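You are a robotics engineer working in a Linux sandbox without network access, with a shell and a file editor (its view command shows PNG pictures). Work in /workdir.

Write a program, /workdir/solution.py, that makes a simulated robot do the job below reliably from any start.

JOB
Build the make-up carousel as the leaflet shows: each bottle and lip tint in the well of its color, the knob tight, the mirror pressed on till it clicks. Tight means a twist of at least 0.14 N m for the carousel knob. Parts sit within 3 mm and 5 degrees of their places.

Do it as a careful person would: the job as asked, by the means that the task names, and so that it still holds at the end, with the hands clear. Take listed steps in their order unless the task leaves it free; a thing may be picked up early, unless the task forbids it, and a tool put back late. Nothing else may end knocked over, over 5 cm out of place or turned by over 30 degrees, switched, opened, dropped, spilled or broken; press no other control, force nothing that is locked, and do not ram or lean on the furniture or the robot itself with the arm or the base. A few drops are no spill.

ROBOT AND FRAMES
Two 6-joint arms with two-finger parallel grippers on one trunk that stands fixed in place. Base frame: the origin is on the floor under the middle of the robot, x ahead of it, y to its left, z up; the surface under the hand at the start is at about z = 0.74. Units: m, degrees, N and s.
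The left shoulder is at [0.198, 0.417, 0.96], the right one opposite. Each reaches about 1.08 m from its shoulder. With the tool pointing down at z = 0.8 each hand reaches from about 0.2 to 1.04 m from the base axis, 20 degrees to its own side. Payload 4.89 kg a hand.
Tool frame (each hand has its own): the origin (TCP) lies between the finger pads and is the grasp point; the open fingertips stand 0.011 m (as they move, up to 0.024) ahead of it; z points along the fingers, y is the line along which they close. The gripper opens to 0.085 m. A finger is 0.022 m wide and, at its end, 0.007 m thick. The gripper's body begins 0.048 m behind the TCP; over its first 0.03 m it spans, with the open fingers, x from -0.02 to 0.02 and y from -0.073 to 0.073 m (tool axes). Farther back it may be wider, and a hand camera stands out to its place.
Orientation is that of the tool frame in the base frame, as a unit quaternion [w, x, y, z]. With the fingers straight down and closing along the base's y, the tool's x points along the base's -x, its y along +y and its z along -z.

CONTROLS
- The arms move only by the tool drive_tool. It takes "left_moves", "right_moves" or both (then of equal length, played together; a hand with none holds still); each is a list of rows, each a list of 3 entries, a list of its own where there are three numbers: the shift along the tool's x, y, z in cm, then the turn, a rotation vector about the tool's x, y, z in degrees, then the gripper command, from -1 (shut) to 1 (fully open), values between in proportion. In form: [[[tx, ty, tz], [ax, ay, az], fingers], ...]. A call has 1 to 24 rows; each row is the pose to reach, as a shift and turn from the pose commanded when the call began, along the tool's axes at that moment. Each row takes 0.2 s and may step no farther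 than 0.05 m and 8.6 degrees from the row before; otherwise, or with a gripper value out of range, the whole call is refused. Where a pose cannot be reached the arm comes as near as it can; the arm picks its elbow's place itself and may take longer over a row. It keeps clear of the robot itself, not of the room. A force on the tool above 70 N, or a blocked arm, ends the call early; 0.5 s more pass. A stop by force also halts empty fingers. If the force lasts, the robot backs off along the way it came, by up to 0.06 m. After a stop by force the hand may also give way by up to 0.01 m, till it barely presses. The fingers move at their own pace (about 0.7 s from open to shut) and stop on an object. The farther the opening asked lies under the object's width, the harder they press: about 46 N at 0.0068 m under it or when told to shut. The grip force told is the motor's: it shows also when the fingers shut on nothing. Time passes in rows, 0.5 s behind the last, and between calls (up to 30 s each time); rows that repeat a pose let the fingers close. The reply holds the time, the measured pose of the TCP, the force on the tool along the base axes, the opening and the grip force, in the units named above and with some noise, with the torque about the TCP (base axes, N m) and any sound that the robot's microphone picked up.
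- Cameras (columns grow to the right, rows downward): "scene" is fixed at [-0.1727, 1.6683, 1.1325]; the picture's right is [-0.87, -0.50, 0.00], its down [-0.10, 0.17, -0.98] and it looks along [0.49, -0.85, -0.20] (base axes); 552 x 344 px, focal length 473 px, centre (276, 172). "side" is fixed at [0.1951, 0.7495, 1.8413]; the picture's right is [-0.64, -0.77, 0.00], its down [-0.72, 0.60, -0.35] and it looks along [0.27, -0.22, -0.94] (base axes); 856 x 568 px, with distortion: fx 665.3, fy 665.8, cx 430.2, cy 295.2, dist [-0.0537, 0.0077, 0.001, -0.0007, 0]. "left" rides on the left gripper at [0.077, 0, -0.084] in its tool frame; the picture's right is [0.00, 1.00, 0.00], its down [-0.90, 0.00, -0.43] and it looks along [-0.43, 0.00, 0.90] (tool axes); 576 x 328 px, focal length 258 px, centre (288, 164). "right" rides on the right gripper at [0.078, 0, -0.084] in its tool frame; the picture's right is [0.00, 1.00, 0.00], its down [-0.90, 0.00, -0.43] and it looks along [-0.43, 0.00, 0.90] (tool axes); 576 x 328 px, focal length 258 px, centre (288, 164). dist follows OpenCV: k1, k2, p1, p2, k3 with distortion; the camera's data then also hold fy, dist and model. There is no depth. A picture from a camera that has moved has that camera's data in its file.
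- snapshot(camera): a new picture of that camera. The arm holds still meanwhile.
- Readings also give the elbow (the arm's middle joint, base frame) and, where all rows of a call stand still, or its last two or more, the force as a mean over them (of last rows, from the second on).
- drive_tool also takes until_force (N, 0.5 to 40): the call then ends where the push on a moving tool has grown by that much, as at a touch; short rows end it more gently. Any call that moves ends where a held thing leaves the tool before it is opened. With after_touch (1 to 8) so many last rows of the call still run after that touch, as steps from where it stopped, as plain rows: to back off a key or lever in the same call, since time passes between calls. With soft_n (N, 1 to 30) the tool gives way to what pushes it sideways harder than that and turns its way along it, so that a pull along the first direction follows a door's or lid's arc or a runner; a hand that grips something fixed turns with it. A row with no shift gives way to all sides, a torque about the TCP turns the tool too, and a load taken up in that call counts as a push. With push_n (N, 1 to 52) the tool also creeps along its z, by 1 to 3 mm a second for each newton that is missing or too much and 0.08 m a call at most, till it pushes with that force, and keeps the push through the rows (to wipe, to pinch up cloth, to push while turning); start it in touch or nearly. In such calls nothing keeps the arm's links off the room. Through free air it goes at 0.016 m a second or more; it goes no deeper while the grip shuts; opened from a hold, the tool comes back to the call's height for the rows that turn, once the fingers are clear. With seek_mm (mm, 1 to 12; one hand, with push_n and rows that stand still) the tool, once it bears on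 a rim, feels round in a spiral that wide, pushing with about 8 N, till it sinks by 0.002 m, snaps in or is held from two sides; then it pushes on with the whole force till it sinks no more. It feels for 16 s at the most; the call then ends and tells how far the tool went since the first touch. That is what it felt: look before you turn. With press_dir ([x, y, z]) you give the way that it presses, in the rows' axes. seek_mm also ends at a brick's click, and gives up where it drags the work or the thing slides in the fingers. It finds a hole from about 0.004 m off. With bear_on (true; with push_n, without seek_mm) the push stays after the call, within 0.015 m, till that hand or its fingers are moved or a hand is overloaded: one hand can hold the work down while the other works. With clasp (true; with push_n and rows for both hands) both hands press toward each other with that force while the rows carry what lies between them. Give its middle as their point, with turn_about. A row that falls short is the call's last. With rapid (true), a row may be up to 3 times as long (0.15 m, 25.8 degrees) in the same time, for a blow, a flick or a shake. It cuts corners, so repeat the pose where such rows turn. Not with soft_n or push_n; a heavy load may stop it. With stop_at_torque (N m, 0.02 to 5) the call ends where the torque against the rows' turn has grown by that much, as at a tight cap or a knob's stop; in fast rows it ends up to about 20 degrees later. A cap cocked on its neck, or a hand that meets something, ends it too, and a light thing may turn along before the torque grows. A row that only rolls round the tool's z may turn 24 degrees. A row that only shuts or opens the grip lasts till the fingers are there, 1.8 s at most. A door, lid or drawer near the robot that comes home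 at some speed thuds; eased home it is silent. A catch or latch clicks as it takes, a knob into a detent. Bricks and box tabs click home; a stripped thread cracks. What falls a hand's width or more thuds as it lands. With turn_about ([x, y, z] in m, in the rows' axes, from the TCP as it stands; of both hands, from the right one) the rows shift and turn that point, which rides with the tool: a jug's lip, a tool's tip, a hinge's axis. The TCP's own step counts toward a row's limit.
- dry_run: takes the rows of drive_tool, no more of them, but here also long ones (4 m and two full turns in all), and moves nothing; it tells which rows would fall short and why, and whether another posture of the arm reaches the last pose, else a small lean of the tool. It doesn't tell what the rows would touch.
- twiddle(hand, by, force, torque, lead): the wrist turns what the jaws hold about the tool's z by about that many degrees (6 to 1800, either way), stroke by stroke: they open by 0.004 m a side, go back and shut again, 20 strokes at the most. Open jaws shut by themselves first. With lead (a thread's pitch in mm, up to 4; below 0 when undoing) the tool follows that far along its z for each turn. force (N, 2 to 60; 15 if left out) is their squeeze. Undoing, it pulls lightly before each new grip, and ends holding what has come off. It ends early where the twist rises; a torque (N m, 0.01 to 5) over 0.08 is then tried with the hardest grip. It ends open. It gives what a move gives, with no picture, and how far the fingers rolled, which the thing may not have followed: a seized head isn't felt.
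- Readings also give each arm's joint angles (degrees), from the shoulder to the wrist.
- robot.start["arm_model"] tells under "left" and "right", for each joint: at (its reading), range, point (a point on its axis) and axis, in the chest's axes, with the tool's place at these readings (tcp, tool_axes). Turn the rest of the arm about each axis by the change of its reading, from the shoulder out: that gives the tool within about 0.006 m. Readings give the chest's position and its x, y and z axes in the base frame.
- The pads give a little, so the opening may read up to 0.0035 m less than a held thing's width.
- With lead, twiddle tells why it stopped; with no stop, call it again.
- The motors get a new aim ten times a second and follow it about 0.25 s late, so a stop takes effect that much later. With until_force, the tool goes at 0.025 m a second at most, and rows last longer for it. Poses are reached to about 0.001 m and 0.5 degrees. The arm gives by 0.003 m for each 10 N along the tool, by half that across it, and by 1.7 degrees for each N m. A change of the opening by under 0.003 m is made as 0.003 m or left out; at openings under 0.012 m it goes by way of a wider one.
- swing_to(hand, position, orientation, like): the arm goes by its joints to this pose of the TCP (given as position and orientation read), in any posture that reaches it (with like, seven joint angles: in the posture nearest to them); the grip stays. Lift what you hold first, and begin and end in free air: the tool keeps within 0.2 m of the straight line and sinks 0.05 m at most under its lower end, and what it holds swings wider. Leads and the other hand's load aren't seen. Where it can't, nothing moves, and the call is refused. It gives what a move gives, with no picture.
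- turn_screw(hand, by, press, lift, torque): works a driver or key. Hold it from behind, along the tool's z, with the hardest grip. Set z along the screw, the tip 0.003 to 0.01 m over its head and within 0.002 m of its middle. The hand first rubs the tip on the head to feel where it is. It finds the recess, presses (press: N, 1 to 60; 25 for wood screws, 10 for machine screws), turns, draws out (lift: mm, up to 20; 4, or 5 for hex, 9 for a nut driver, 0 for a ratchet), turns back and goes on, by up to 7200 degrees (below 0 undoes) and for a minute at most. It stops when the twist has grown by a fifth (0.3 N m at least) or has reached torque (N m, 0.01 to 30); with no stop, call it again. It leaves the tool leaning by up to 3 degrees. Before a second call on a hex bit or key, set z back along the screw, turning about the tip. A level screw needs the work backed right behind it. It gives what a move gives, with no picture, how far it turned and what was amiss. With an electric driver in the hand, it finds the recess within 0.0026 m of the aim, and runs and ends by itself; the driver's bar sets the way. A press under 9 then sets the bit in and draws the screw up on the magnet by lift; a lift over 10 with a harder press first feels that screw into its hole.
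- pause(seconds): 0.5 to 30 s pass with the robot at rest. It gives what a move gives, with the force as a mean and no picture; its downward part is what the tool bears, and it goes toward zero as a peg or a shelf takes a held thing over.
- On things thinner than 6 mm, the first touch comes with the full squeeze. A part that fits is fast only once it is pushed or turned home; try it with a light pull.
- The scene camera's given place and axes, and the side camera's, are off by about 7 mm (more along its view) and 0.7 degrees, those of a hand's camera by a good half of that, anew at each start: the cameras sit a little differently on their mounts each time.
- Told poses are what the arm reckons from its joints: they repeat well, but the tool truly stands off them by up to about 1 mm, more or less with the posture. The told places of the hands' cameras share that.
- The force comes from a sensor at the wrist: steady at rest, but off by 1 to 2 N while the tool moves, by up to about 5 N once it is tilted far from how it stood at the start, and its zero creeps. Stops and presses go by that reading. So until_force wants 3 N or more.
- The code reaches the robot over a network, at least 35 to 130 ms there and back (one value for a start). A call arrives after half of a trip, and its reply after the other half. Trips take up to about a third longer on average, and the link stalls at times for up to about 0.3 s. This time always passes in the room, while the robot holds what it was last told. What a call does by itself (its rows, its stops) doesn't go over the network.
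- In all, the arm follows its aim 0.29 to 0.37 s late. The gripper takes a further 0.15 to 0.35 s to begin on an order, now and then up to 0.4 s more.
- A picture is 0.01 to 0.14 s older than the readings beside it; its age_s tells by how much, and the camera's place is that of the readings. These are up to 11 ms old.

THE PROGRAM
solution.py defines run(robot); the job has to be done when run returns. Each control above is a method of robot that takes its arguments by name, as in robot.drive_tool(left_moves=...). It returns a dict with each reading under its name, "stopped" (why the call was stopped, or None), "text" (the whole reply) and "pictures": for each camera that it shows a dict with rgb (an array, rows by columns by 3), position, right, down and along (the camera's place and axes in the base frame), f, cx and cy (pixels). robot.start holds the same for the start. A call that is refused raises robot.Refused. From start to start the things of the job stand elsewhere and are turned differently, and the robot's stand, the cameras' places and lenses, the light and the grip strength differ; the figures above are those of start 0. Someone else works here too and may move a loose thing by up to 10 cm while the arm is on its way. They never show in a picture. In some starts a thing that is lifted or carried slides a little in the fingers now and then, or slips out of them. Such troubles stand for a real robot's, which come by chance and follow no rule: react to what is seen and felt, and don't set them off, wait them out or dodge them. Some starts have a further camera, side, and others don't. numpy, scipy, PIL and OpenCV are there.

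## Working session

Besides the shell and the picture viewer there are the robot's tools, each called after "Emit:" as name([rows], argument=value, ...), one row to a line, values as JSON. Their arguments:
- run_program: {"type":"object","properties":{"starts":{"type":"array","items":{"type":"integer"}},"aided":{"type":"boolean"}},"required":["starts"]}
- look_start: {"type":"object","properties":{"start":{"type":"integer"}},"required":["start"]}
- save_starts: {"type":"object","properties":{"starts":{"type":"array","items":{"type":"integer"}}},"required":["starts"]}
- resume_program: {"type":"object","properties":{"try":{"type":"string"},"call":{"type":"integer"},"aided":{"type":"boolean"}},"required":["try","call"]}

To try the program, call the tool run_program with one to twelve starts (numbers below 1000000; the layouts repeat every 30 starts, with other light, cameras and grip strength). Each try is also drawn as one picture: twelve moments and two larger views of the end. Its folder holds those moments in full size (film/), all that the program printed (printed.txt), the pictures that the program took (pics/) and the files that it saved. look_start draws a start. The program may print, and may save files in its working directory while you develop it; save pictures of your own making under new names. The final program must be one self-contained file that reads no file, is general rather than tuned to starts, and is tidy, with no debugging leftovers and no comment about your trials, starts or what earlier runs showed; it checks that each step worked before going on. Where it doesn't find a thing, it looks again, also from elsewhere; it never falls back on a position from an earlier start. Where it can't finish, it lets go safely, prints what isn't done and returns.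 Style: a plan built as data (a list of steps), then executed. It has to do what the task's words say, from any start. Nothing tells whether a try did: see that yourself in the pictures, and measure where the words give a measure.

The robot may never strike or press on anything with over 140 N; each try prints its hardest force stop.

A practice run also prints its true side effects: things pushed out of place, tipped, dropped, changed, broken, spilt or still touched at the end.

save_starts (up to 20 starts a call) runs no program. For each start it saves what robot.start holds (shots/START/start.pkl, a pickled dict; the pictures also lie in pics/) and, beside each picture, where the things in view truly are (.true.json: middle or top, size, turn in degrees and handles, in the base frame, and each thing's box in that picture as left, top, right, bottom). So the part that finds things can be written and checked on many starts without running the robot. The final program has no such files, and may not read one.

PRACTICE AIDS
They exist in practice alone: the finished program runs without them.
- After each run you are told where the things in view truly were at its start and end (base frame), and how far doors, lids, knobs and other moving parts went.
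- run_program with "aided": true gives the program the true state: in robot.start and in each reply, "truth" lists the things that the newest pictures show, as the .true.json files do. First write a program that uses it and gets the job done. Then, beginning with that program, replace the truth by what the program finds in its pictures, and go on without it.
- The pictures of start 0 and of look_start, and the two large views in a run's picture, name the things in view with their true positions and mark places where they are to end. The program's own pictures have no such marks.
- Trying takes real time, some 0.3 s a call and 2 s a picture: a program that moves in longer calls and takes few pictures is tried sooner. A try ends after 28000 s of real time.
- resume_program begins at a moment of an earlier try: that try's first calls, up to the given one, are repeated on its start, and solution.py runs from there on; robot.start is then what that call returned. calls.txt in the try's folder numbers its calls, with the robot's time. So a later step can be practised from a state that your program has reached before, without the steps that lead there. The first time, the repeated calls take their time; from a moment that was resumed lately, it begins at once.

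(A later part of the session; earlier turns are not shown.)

View /workdir/pics/a.png

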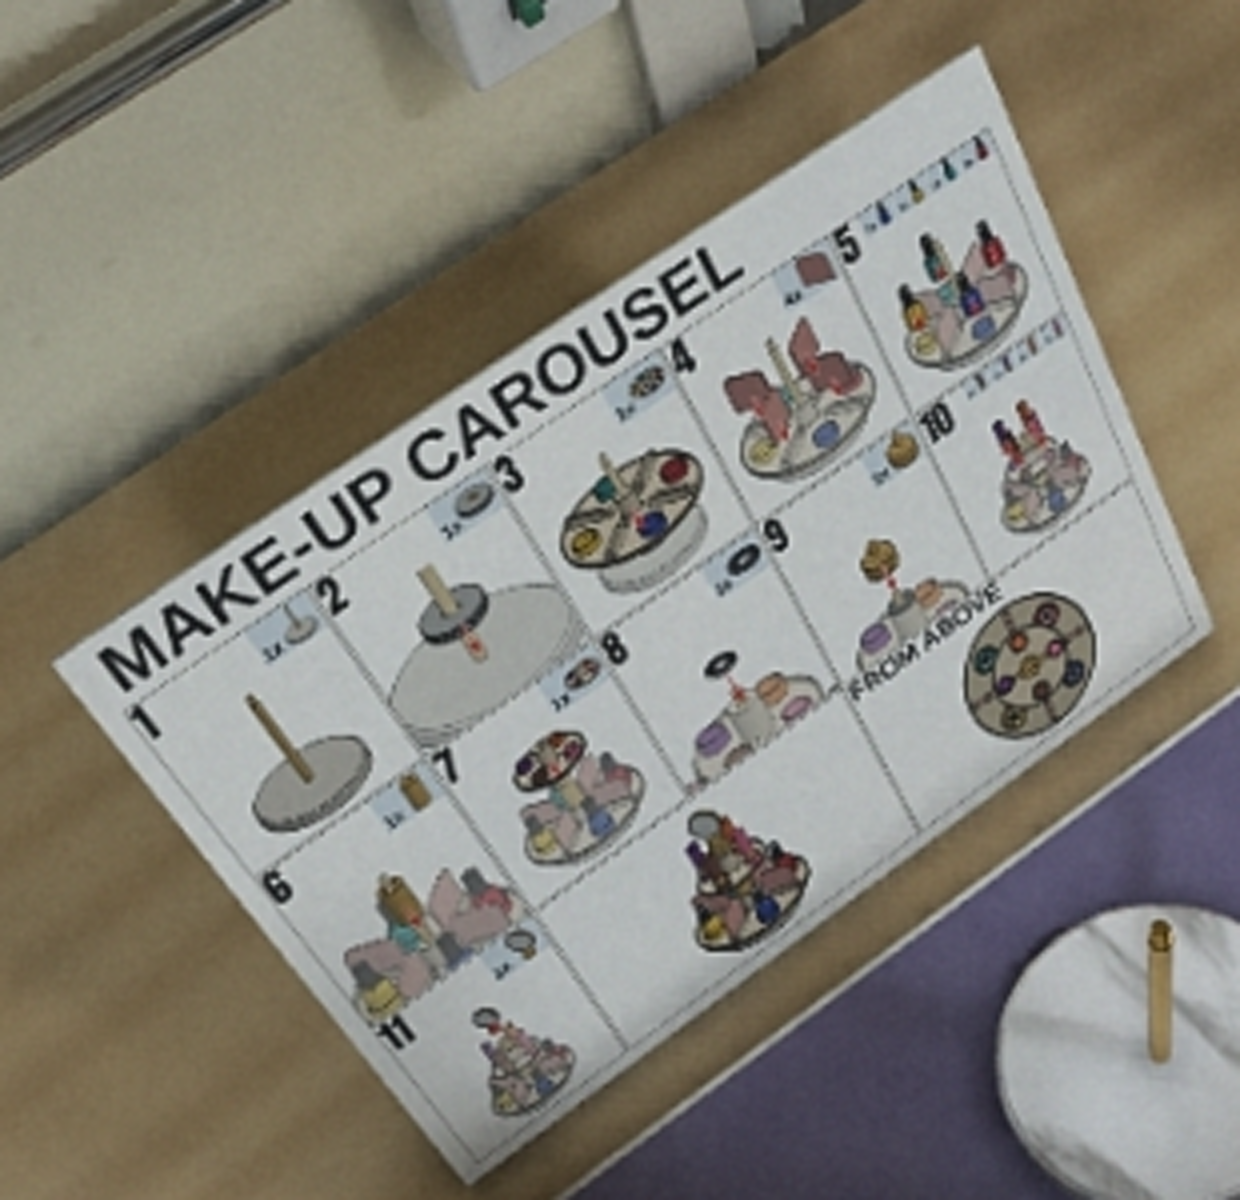

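View /workdir/pics/b.png

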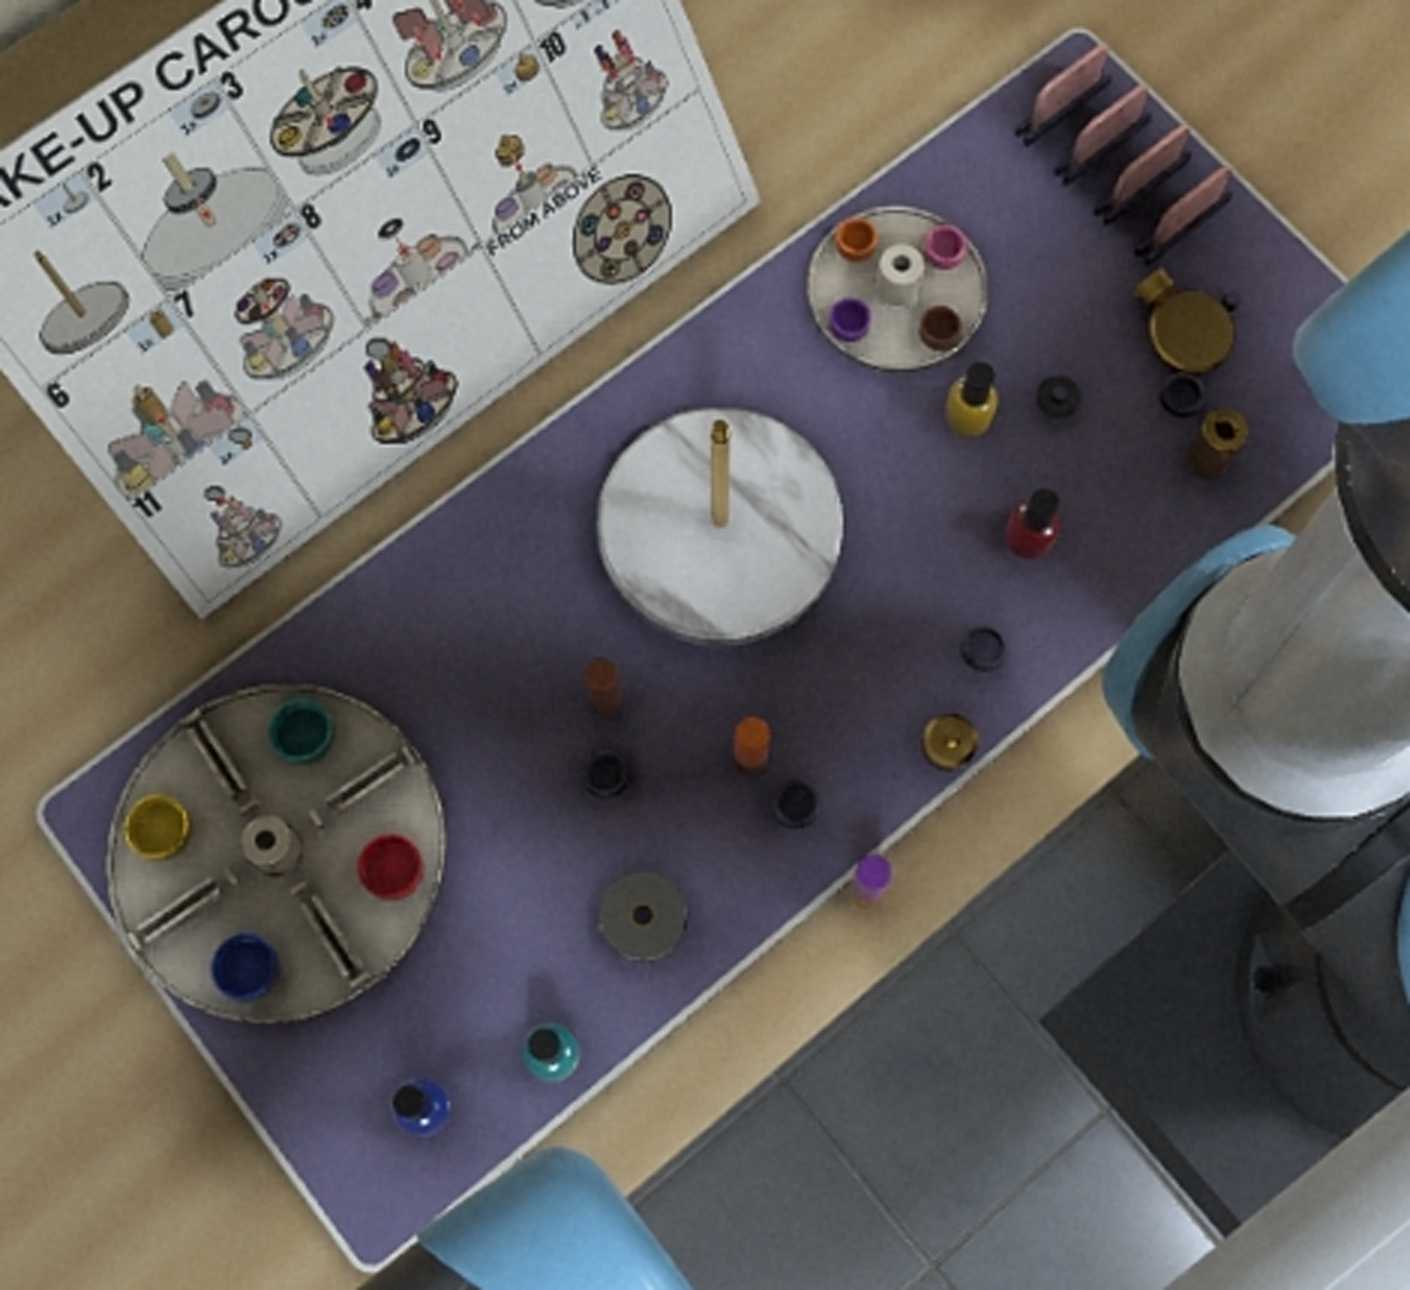

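```bash
cd /workdir; python3 -c "
import cv2, numpy as np
for k in range(5):
    ims=[cv2.imread(f'shots/{s}/pics/000_side.png') for s in range(6*k,6*k+6)]
    for j,i in enumerate(ims): cv2.putText(i,str(6*k+j),(10,40),0,1.3,(0,255,255),3)
    cv2.imwrite(f'pics/side{k}.png',np.vstack([np.hstack(ims[i:i+2]) for i in (0,2,4)]))
"
```

```text
(no output)
```

View /workdir/pics/side0.png

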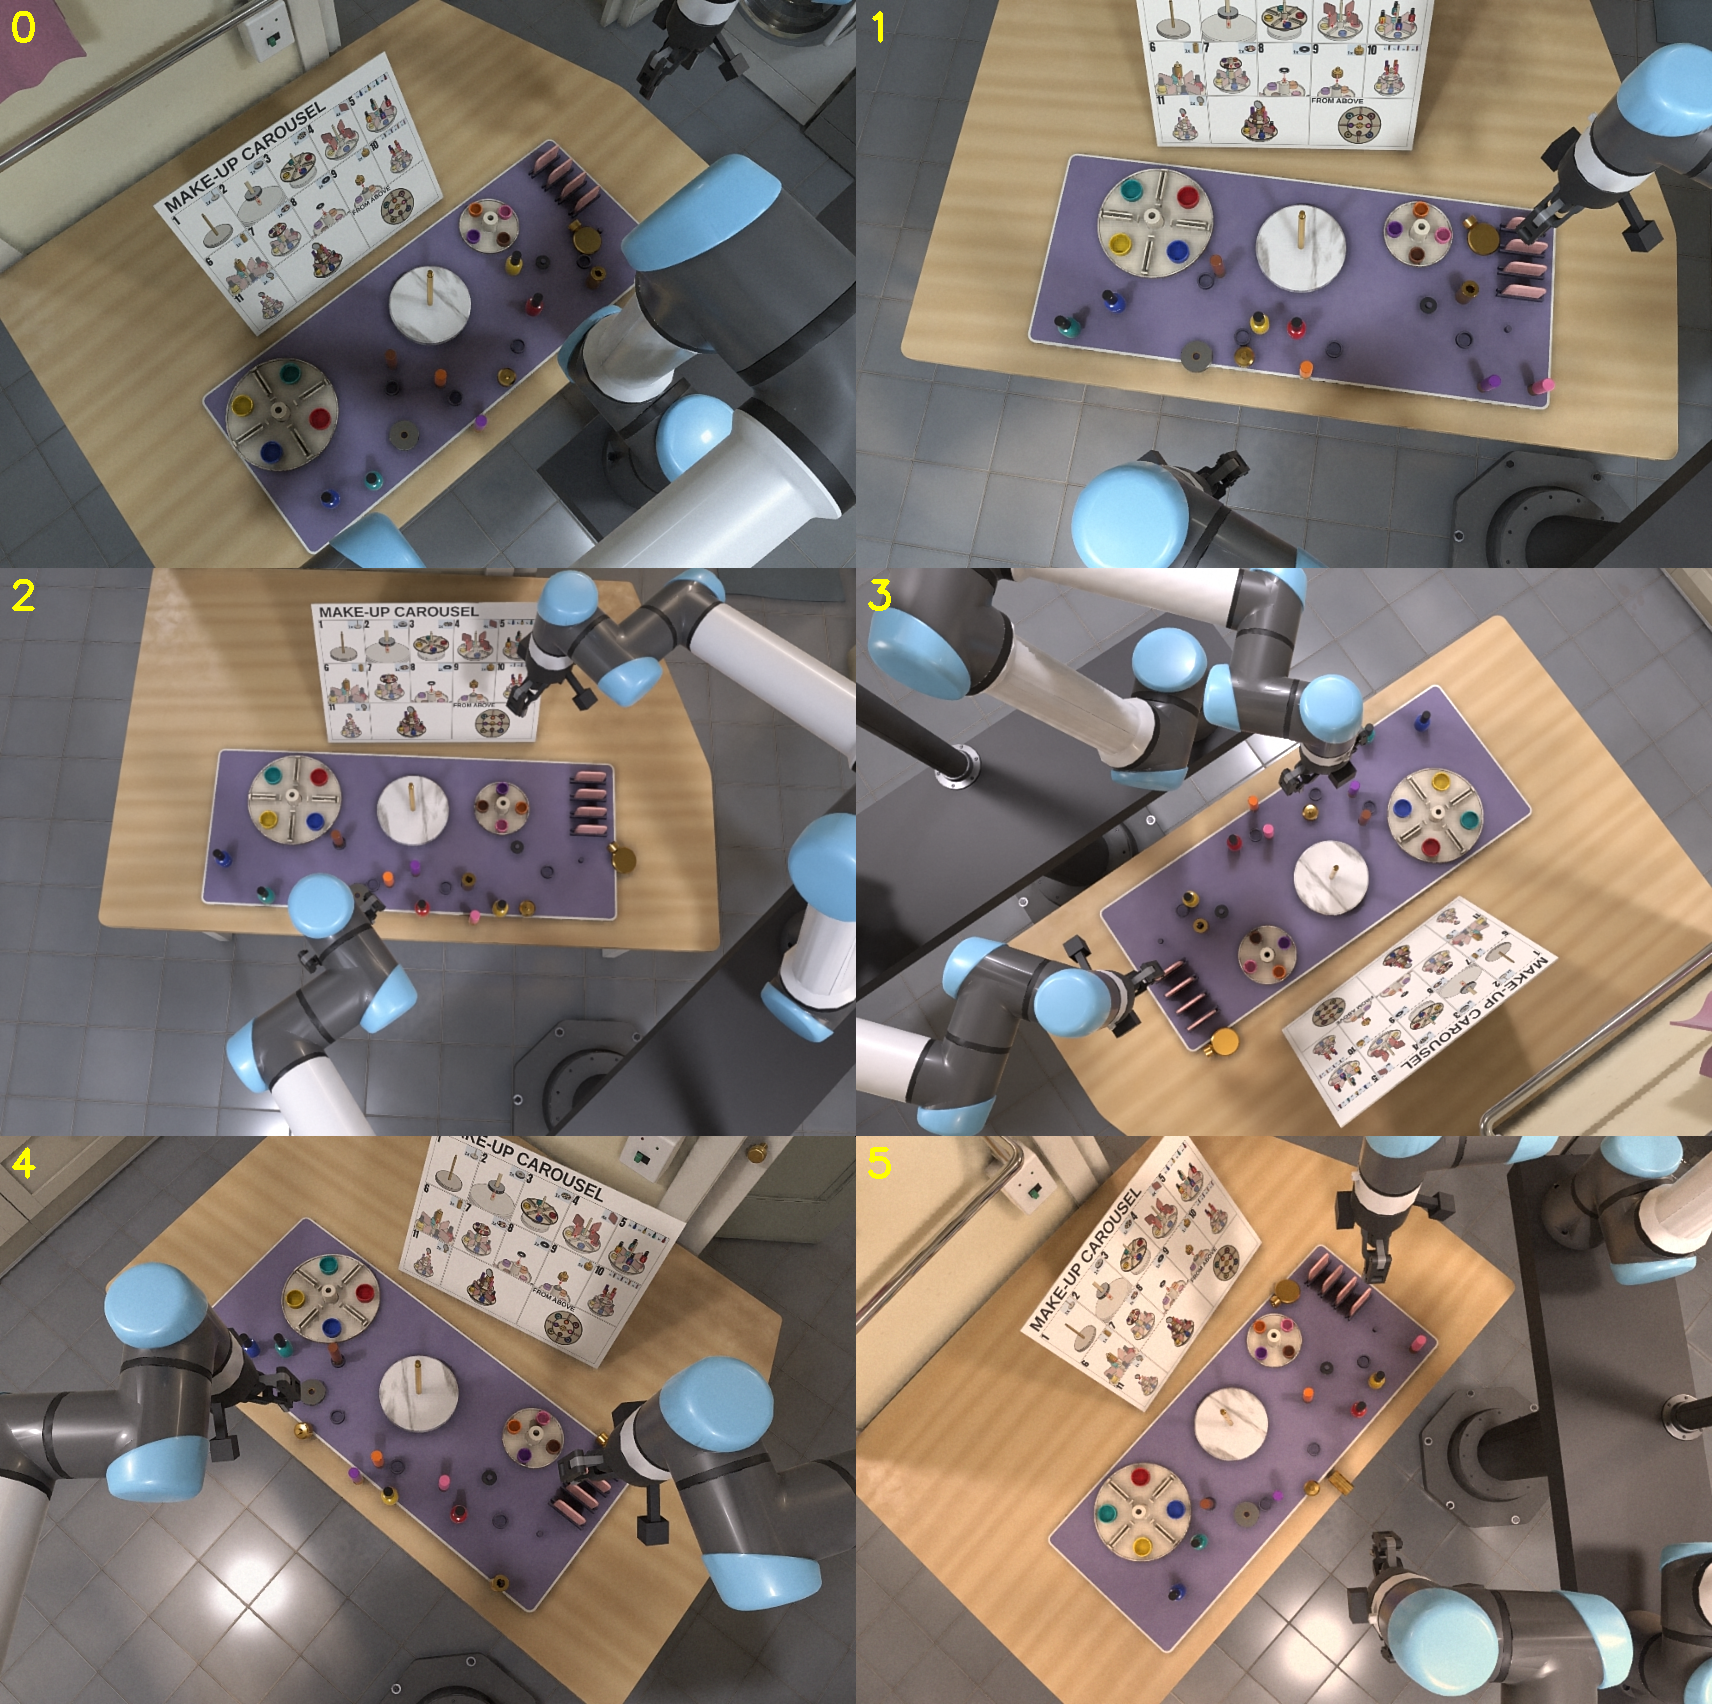

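Emit:
look_start(start=1)

```text
time_s: 0.0
left_position: [0.5507, 0.4831, 1.029]
left_orientation: [0.0, 0.001, 1.0, 0.0]
left_contact_force: [0.0, 0.0, 0.0]
left_ft_torque: [0.0, 0.0, 0.0]
left_width: 0.0851
left_grip_force: 0.0
left_joint angles: [-23.0, 0.2, 0.0, 106.7, 106.8, 90.0, -23.1]
left_elbow: [0.064, 0.414, 1.3851]
right_position: [0.5576, -0.0583, 1.0086]
right_orientation: [0.0, 0.0, 1.0, 0.001]
right_contact_force: [0.0, 0.0, 0.0]
right_ft_torque: [0.0, 0.0, 0.0]
right_width: 0.0851
right_grip_force: 0.0
right_joint angles: [23.4, 17.2, 0.0, 89.9, 107.2, 89.9, 23.4]
right_elbow: [0.173, -0.3639, 1.3662]
chest position: [0.0001, 0.0, 0.96]
chest axes: [[1.0, 0.0, 0.0], [0.0, 1.0, 0.0], [0.0, 0.0, 1.0]]
pictures: runs/003_start1/pics/000_scene.png, runs/003_start1/pics/000_right.png, runs/003_start1/pics/000_left.png, runs/003_start1/pics/000_side.png
```

View /workdir/pics/side1.png

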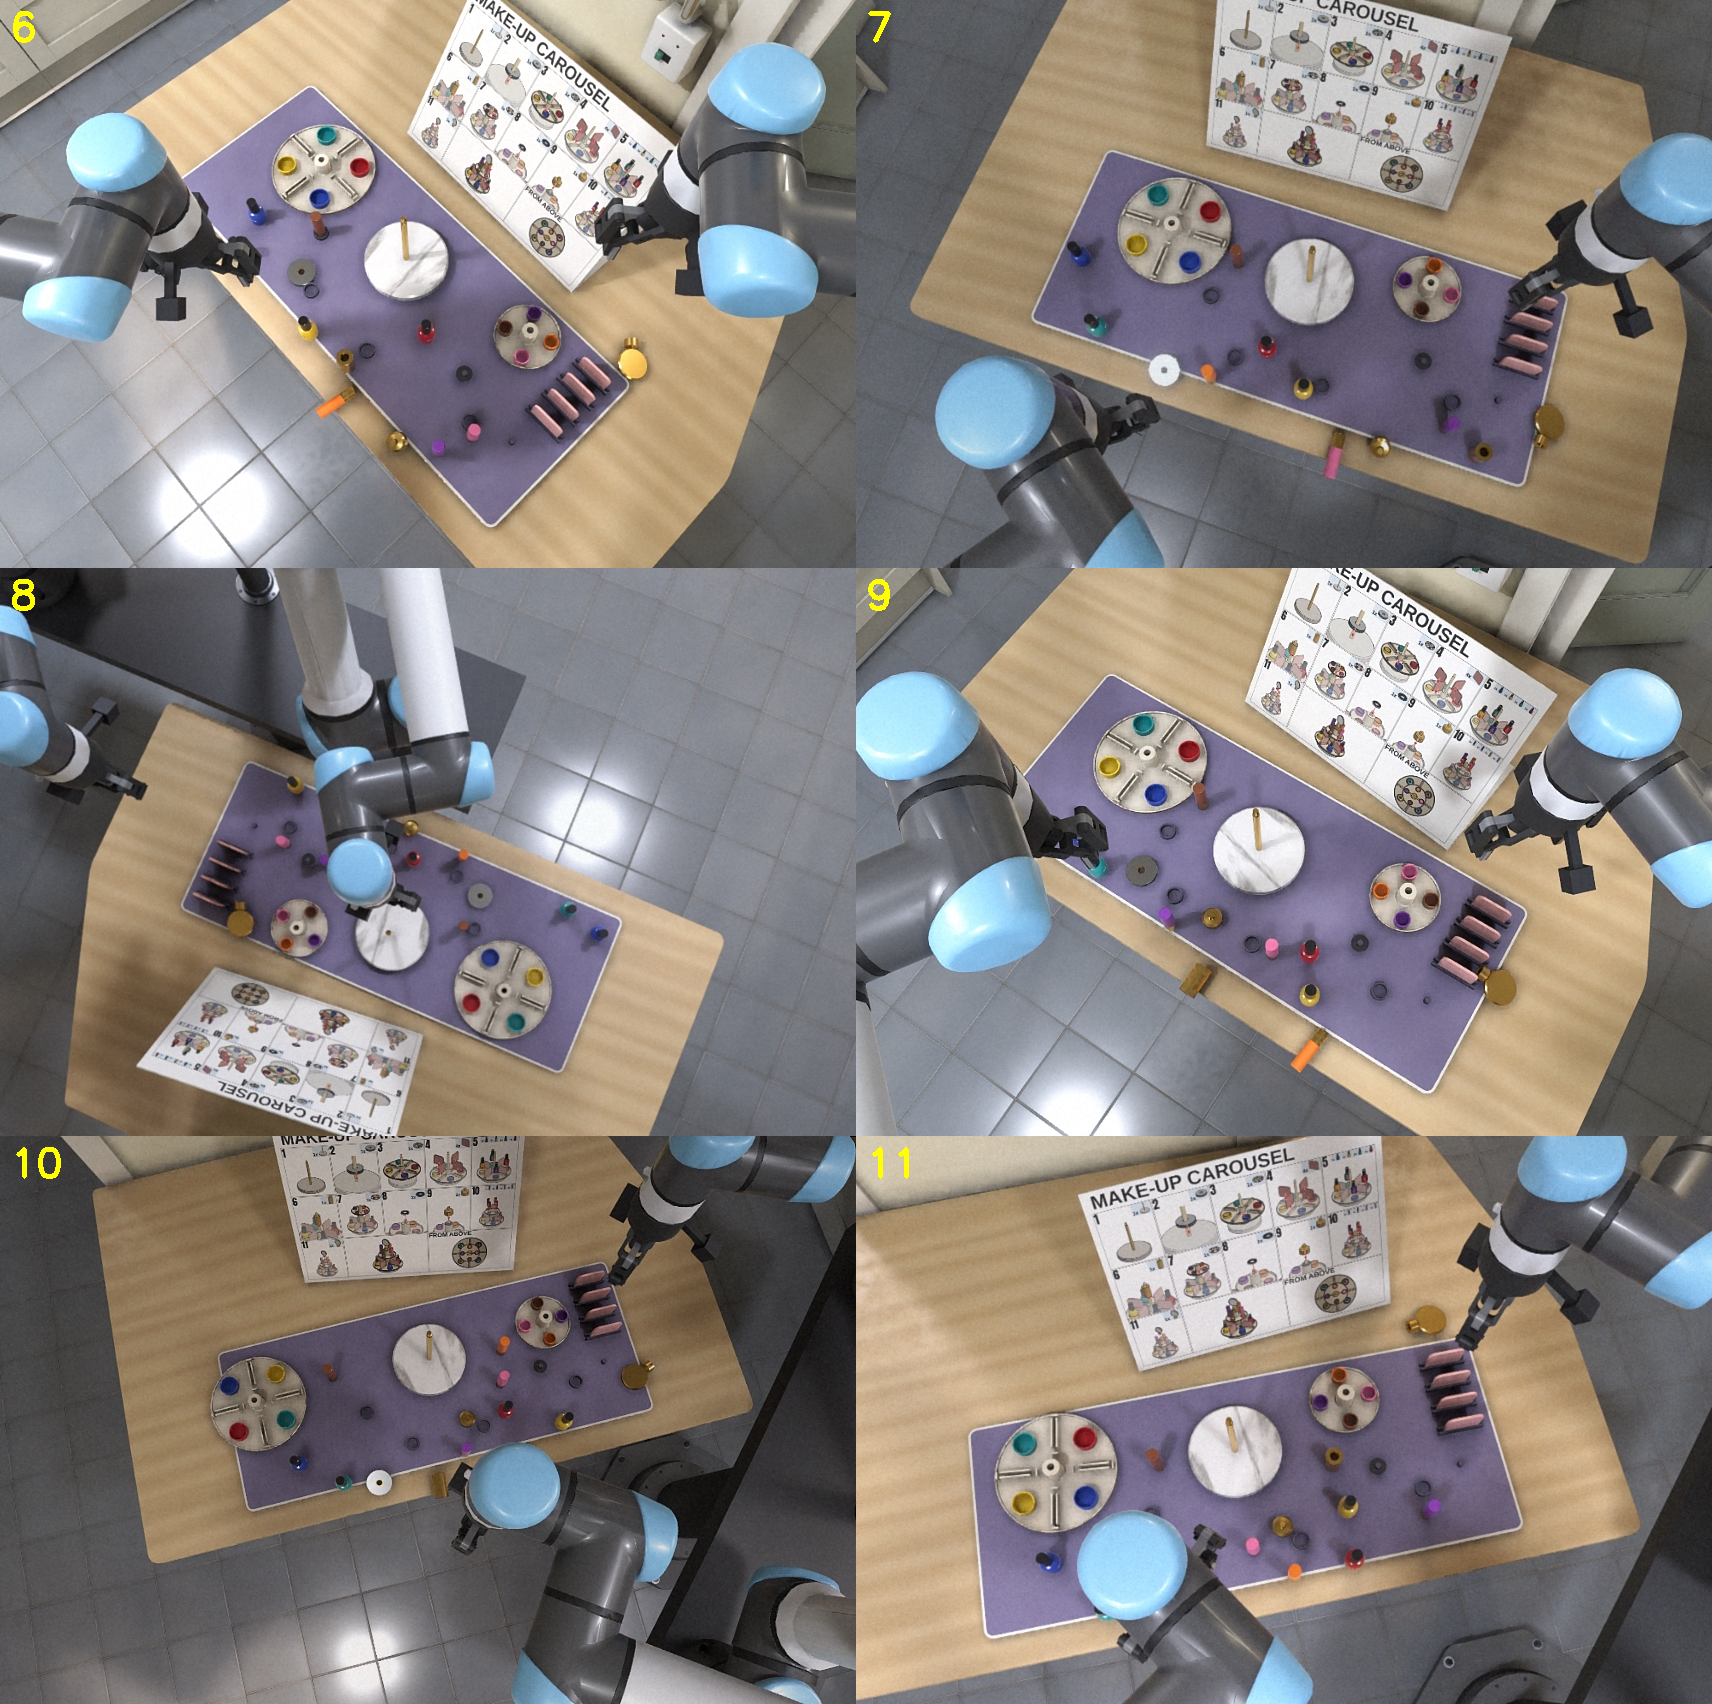

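```bash
cd /workdir; python3 -c "
import pickle,json,glob
import numpy as np
for s in range(30):
    t=json.load(open(f'shots/{s}/pics/000_scene.true.json'))['things']
    f=t[0]; a=np.radians(f['yaw']); R=np.array([[np.cos(a),np.sin(a)],[-np.sin(a),np.cos(a)]])
    print(s,len(t),f['centre'][:2],f['yaw'],end=' | ')
    for x in t[1:]:
        p=R@(np.array(x['centre'][:2])-f['centre'][:2])
        if x['name']=='carousel divider': continue
        print(x['name'][:3]+x['name'].split()[1][:2],'%d,%d'%(p[0]*1000,p[1]*1000),('T%d'%x['tilt'] if x['tilt'] else '')+('' if x['foot_top_z'][0]==0.748 else 'z%.3f'%x['foot_top_z'][0]),end='; ')
    print()
"
```

```text
0 16 [0.484, 0.51] -90.0 | turbe -173,-143 ; larca -304,11 ; redna 135,-117 ; teana -255,-169 ; yelna 159,-37 ; bluna -323,-148 ; carsp 250,-148 ; smaca 180,50 ; pinli 343,-178 ; orali -72,-114 ; purli -69,-209 z0.740; 
1 16 [0.774, 0.16] -135.0 | turbe -133,-188 ; larca -234,14 ; redna 10,-129 ; teana -331,-171 ; yelna -45,-127 ; bluna -269,-125 ; carsp 259,-41 ; smaca 180,50 ; pinli 374,-172 ; orali 32,-192 ; purli 298,-176 ; 
2 16 [0.774, -0.052] -135.0 | turbe -97,-172 ; larca -234,14 ; redna 27,-194 ; teana -269,-181 ; yelna 173,-188 ; bluna -359,-113 ; carsp 112,-140 ; smaca 174,13 ; pinli 125,-210 z0.740; orali -37,-146 ; purli 11,-121 ; 
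3 16 [0.484, 0.46] -90.0 | turbe -140,-180 ; larca -234,15 ; redna 112,-157 ; teana -217,-187 ; yelna 239,-116 ; bluna -320,-145 ; carsp 250,-62 ; smaca 180,50 ; pinli 49,-135 ; orali 42,-195 ; purli -128,-110 ; 
4 16 [0.745, 0.026] 85.0 | turbe 191,-5 ; larca 165,-191 ; redna -65,215 ; teana 244,-87 ; yelna 49,183 ; bluna 304,-86 ; carsp -129,327 ; smaca -199,80 ; pinli -41,166 ; orali 68,125 ; purli 106,151 z0.740; 
5 16 [0.774, -0.047] -135.0 | turbe -107,-135 ; larca -234,15 ; redna 182,-165 ; teana -202,-103 ; yelna 248,-154 ; bluna -296,-135 ; carsp 55,-231 T90z0.735; smaca 181,49 ; pinli 350,-168 ; orali 135,-76 ; purli -42,-158 ; 
6 16 [0.774, -0.052] -135.0 | turbe -104,-141 ; larca -234,14 ; redna 117,-63 ; teana -199,-195 ; yelna -15,-197 ; bluna -235,-129 ; carsp 67,-188 ; smaca 230,52 ; pinli 283,-123 ; orali 100,-240 T90z0.738; purli 264,-176 ; 
7 16 [0.809, 0.054] -135.0 | turbe -164,-202 T18z0.739; larca -234,15 ; redna -26,-123 ; teana -286,-176 ; yelna 45,-165 ; bluna -357,-77 ; carsp 319,-172 ; smaca 180,50 ; pinli 120,-241 T90z0.736; orali -92,-191 ; purli 264,-151 ; 
8 16 [0.434, 0.51] -90.0 | turbe -126,-132 ; larca -235,15 ; redna 19,-146 ; teana -290,-172 ; yelna 286,-188 ; bluna -361,-153 ; carsp 107,-238 T90z0.735; smaca 167,60 ; pinli 257,-77 ; orali -65,-186 ; purli 167,-76 ; 
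9 16 [0.758, 0.175] 114.0 | turbe 163,-82 ; larca 49,-232 ; redna 36,174 ; teana 215,-124 ; yelna 73,224 ; bluna 211,-188 ; carsp 192,105 T90z0.735; smaca -133,191 ; pinli 79,141 ; orali 118,283 T90z0.738; purli 174,15 ; 
10 16 [0.774, 0.16] -135.0 | turbe -147,-205 T17z0.739; larca -336,-2 ; redna 115,-133 ; teana -210,-192 ; yelna 216,-181 ; bluna -282,-135 ; carsp -38,-239 T90z0.735; smaca 236,21 ; pinli 123,-79 ; orali 140,-16 ; purli 21,-190 ; 
11 16 [0.754, -0.062] -135.0 | turbe -103,-183 ; larca -269,24 ; redna 137,-194 ; teana -219,-193 ; yelna 145,-118 ; bluna -289,-110 ; carsp 140,-46 ; smaca 181,49 ; pinli 0,-150 ; orali 48,-197 ; purli 260,-149 ; 
12 16 [0.774, -0.052] -135.0 | turbe -161,-118 ; larca -234,14 ; redna -60,-199 ; teana -213,-179 ; yelna 290,-198 ; bluna -325,-114 ; carsp 135,-70 ; smaca 222,65 ; pinli 193,-176 ; orali 135,-193 ; purli 126,-119 ; 
13 16 [0.849, 0.113] 112.0 | turbe 178,-4 ; larca 57,-208 ; redna 135,98 ; teana 273,-227 ; yelna -21,150 ; bluna 210,-240 ; carsp 60,330 ; smaca -137,159 ; pinli 14,381 ; orali 18,268 ; purli 132,43 ; 
14 16 [0.774, 0.089] -135.0 | turbe -117,-175 ; larca -234,14 ; redna 108,-185 ; teana -335,-166 ; yelna 236,-134 ; bluna -318,-111 ; carsp 255,-70 ; smaca 180,50 ; pinli -33,-156 ; orali 215,-187 ; purli 29,-189 ; 
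15 16 [0.844, -0.052] -135.0 | turbe -123,-169 ; larca -234,15 ; redna 135,-144 ; teana -207,-113 ; yelna 229,-159 ; bluna -317,-153 ; carsp 251,-56 ; smaca 161,53 ; pinli 193,-114 ; orali 28,-113 ; purli 94,-158 ; 
16 16 [0.434, 0.56] -90.0 | turbe -50,-219 T11z0.739; larca -235,15 ; redna 270,-48 ; teana -175,-144 ; yelna 144,-94 ; bluna -300,-131 ; carsp 126,-158 ; smaca 163,40 ; pinli 174,-183 ; orali -69,-150 ; purli -14,-139 ; 
17 16 [0.844, 0.089] -135.0 | turbe -53,-202 T19z0.737; larca -235,14 ; redna 123,-95 ; teana -348,-166 ; yelna 28,-193 ; bluna -291,-149 ; carsp 252,-67 ; smaca 180,50 ; pinli 234,-209 z0.740; orali 142,-46 ; purli 193,-192 ; 
18 16 [0.434, 0.61] -90.0 | turbe 126,-175 ; larca -235,15 ; redna 138,-88 ; teana -238,-162 ; yelna 46,-195 ; bluna -349,-116 ; carsp 257,-59 ; smaca 180,49 ; pinli 15,-142 ; orali -139,-181 ; purli 79,-114 ; 
19 16 [0.774, 0.089] -135.0 | turbe -144,-196 ; larca -234,14 ; redna 152,-170 ; teana -222,-160 ; yelna 330,-175 ; bluna -304,-115 ; carsp 265,-57 ; smaca 231,53 ; pinli 289,-178 ; orali -80,-121 ; purli 74,-122 ; 
20 16 [0.774, 0.018] -135.0 | turbe 135,-207 T16z0.737; larca -234,14 ; redna 142,-98 ; teana -287,-171 ; yelna 65,-123 ; bluna -343,-152 ; carsp 251,-184 ; smaca 169,32 ; pinli 284,-140 ; orali 19,-151 ; purli 46,-192 ; 
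21 16 [0.809, -0.088] -135.0 | turbe -135,-144 ; larca -306,2 ; redna 140,-181 ; teana -323,-183 ; yelna 152,-77 ; bluna -270,-125 ; carsp 55,-199 ; smaca 202,63 ; pinli 122,-30 ; orali -113,-197 ; purli -51,-160 ; 
22 16 [0.809, 0.035] 37.0 | turbe 74,224 ; larca 246,32 ; redna -36,165 ; teana 195,182 ; yelna -205,168 ; bluna 339,187 ; carsp -150,80 ; smaca -178,-55 ; pinli -286,144 ; orali -12,253 T90z0.738; purli -363,138 ; 
23 16 [0.809, -0.017] -135.0 | turbe -170,-152 ; larca -235,14 ; redna 100,-137 ; teana -293,-195 ; yelna 229,-175 ; bluna -361,-94 ; carsp 304,-194 ; smaca 180,50 ; pinli 144,-125 ; orali 221,-105 ; purli 14,-118 ; 
24 16 [0.484, 0.56] -90.0 | turbe -137,-190 ; larca -235,15 ; redna 114,-162 ; teana -230,-197 ; yelna 13,-181 ; bluna -331,-110 ; carsp -59,-241 T90z0.735; smaca 168,32 ; pinli 201,-127 ; orali -22,-121 ; purli 161,-88 ; 
25 16 [0.434, 0.46] -90.0 | turbe -91,-189 ; larca -234,15 ; redna 158,-25 ; teana -230,-173 ; yelna 33,-134 ; bluna -315,-104 ; carsp 247,-21 ; smaca 212,63 ; pinli 154,-189 ; orali 139,-107 ; purli 48,-177 ; 
26 16 [0.774, -0.052] -135.0 | turbe -135,-144 ; larca -234,14 ; redna -41,-140 ; teana -272,-181 ; yelna 239,-157 ; bluna -366,-110 ; carsp 83,-176 ; smaca 222,41 ; pinli 193,-179 ; orali 53,-117 ; purli 274,-70 ; 
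27 16 [0.435, 0.517] -89.0 | turbe -104,-204 T18z0.738; larca -234,16 ; redna 124,-187 ; teana -207,-196 ; yelna 207,-184 ; bluna -287,-130 ; carsp 310,-200 ; smaca 180,48 ; pinli 364,-177 ; orali -50,-196 ; purli 262,-37 ; 
28 16 [0.761, 0.026] -109.0 | turbe -238,-96 T18z0.737; larca -211,133 ; redna 96,-118 ; teana -325,-37 ; yelna -124,-146 ; bluna -315,45 ; carsp 175,-251 ; smaca 177,-15 ; pinli 85,-223 ; orali -59,-169 ; purli -14,-179 ; 
29 16 [0.758, 0.102] 119.0 | turbe 200,-64 ; larca 31,-237 ; redna -38,247 ; teana 173,-153 ; yelna 117,168 ; bluna 191,-320 ; carsp 173,26 ; smaca -126,174 ; pinli 101,222 ; orali 150,88 ; purli 38,159 ; 
```

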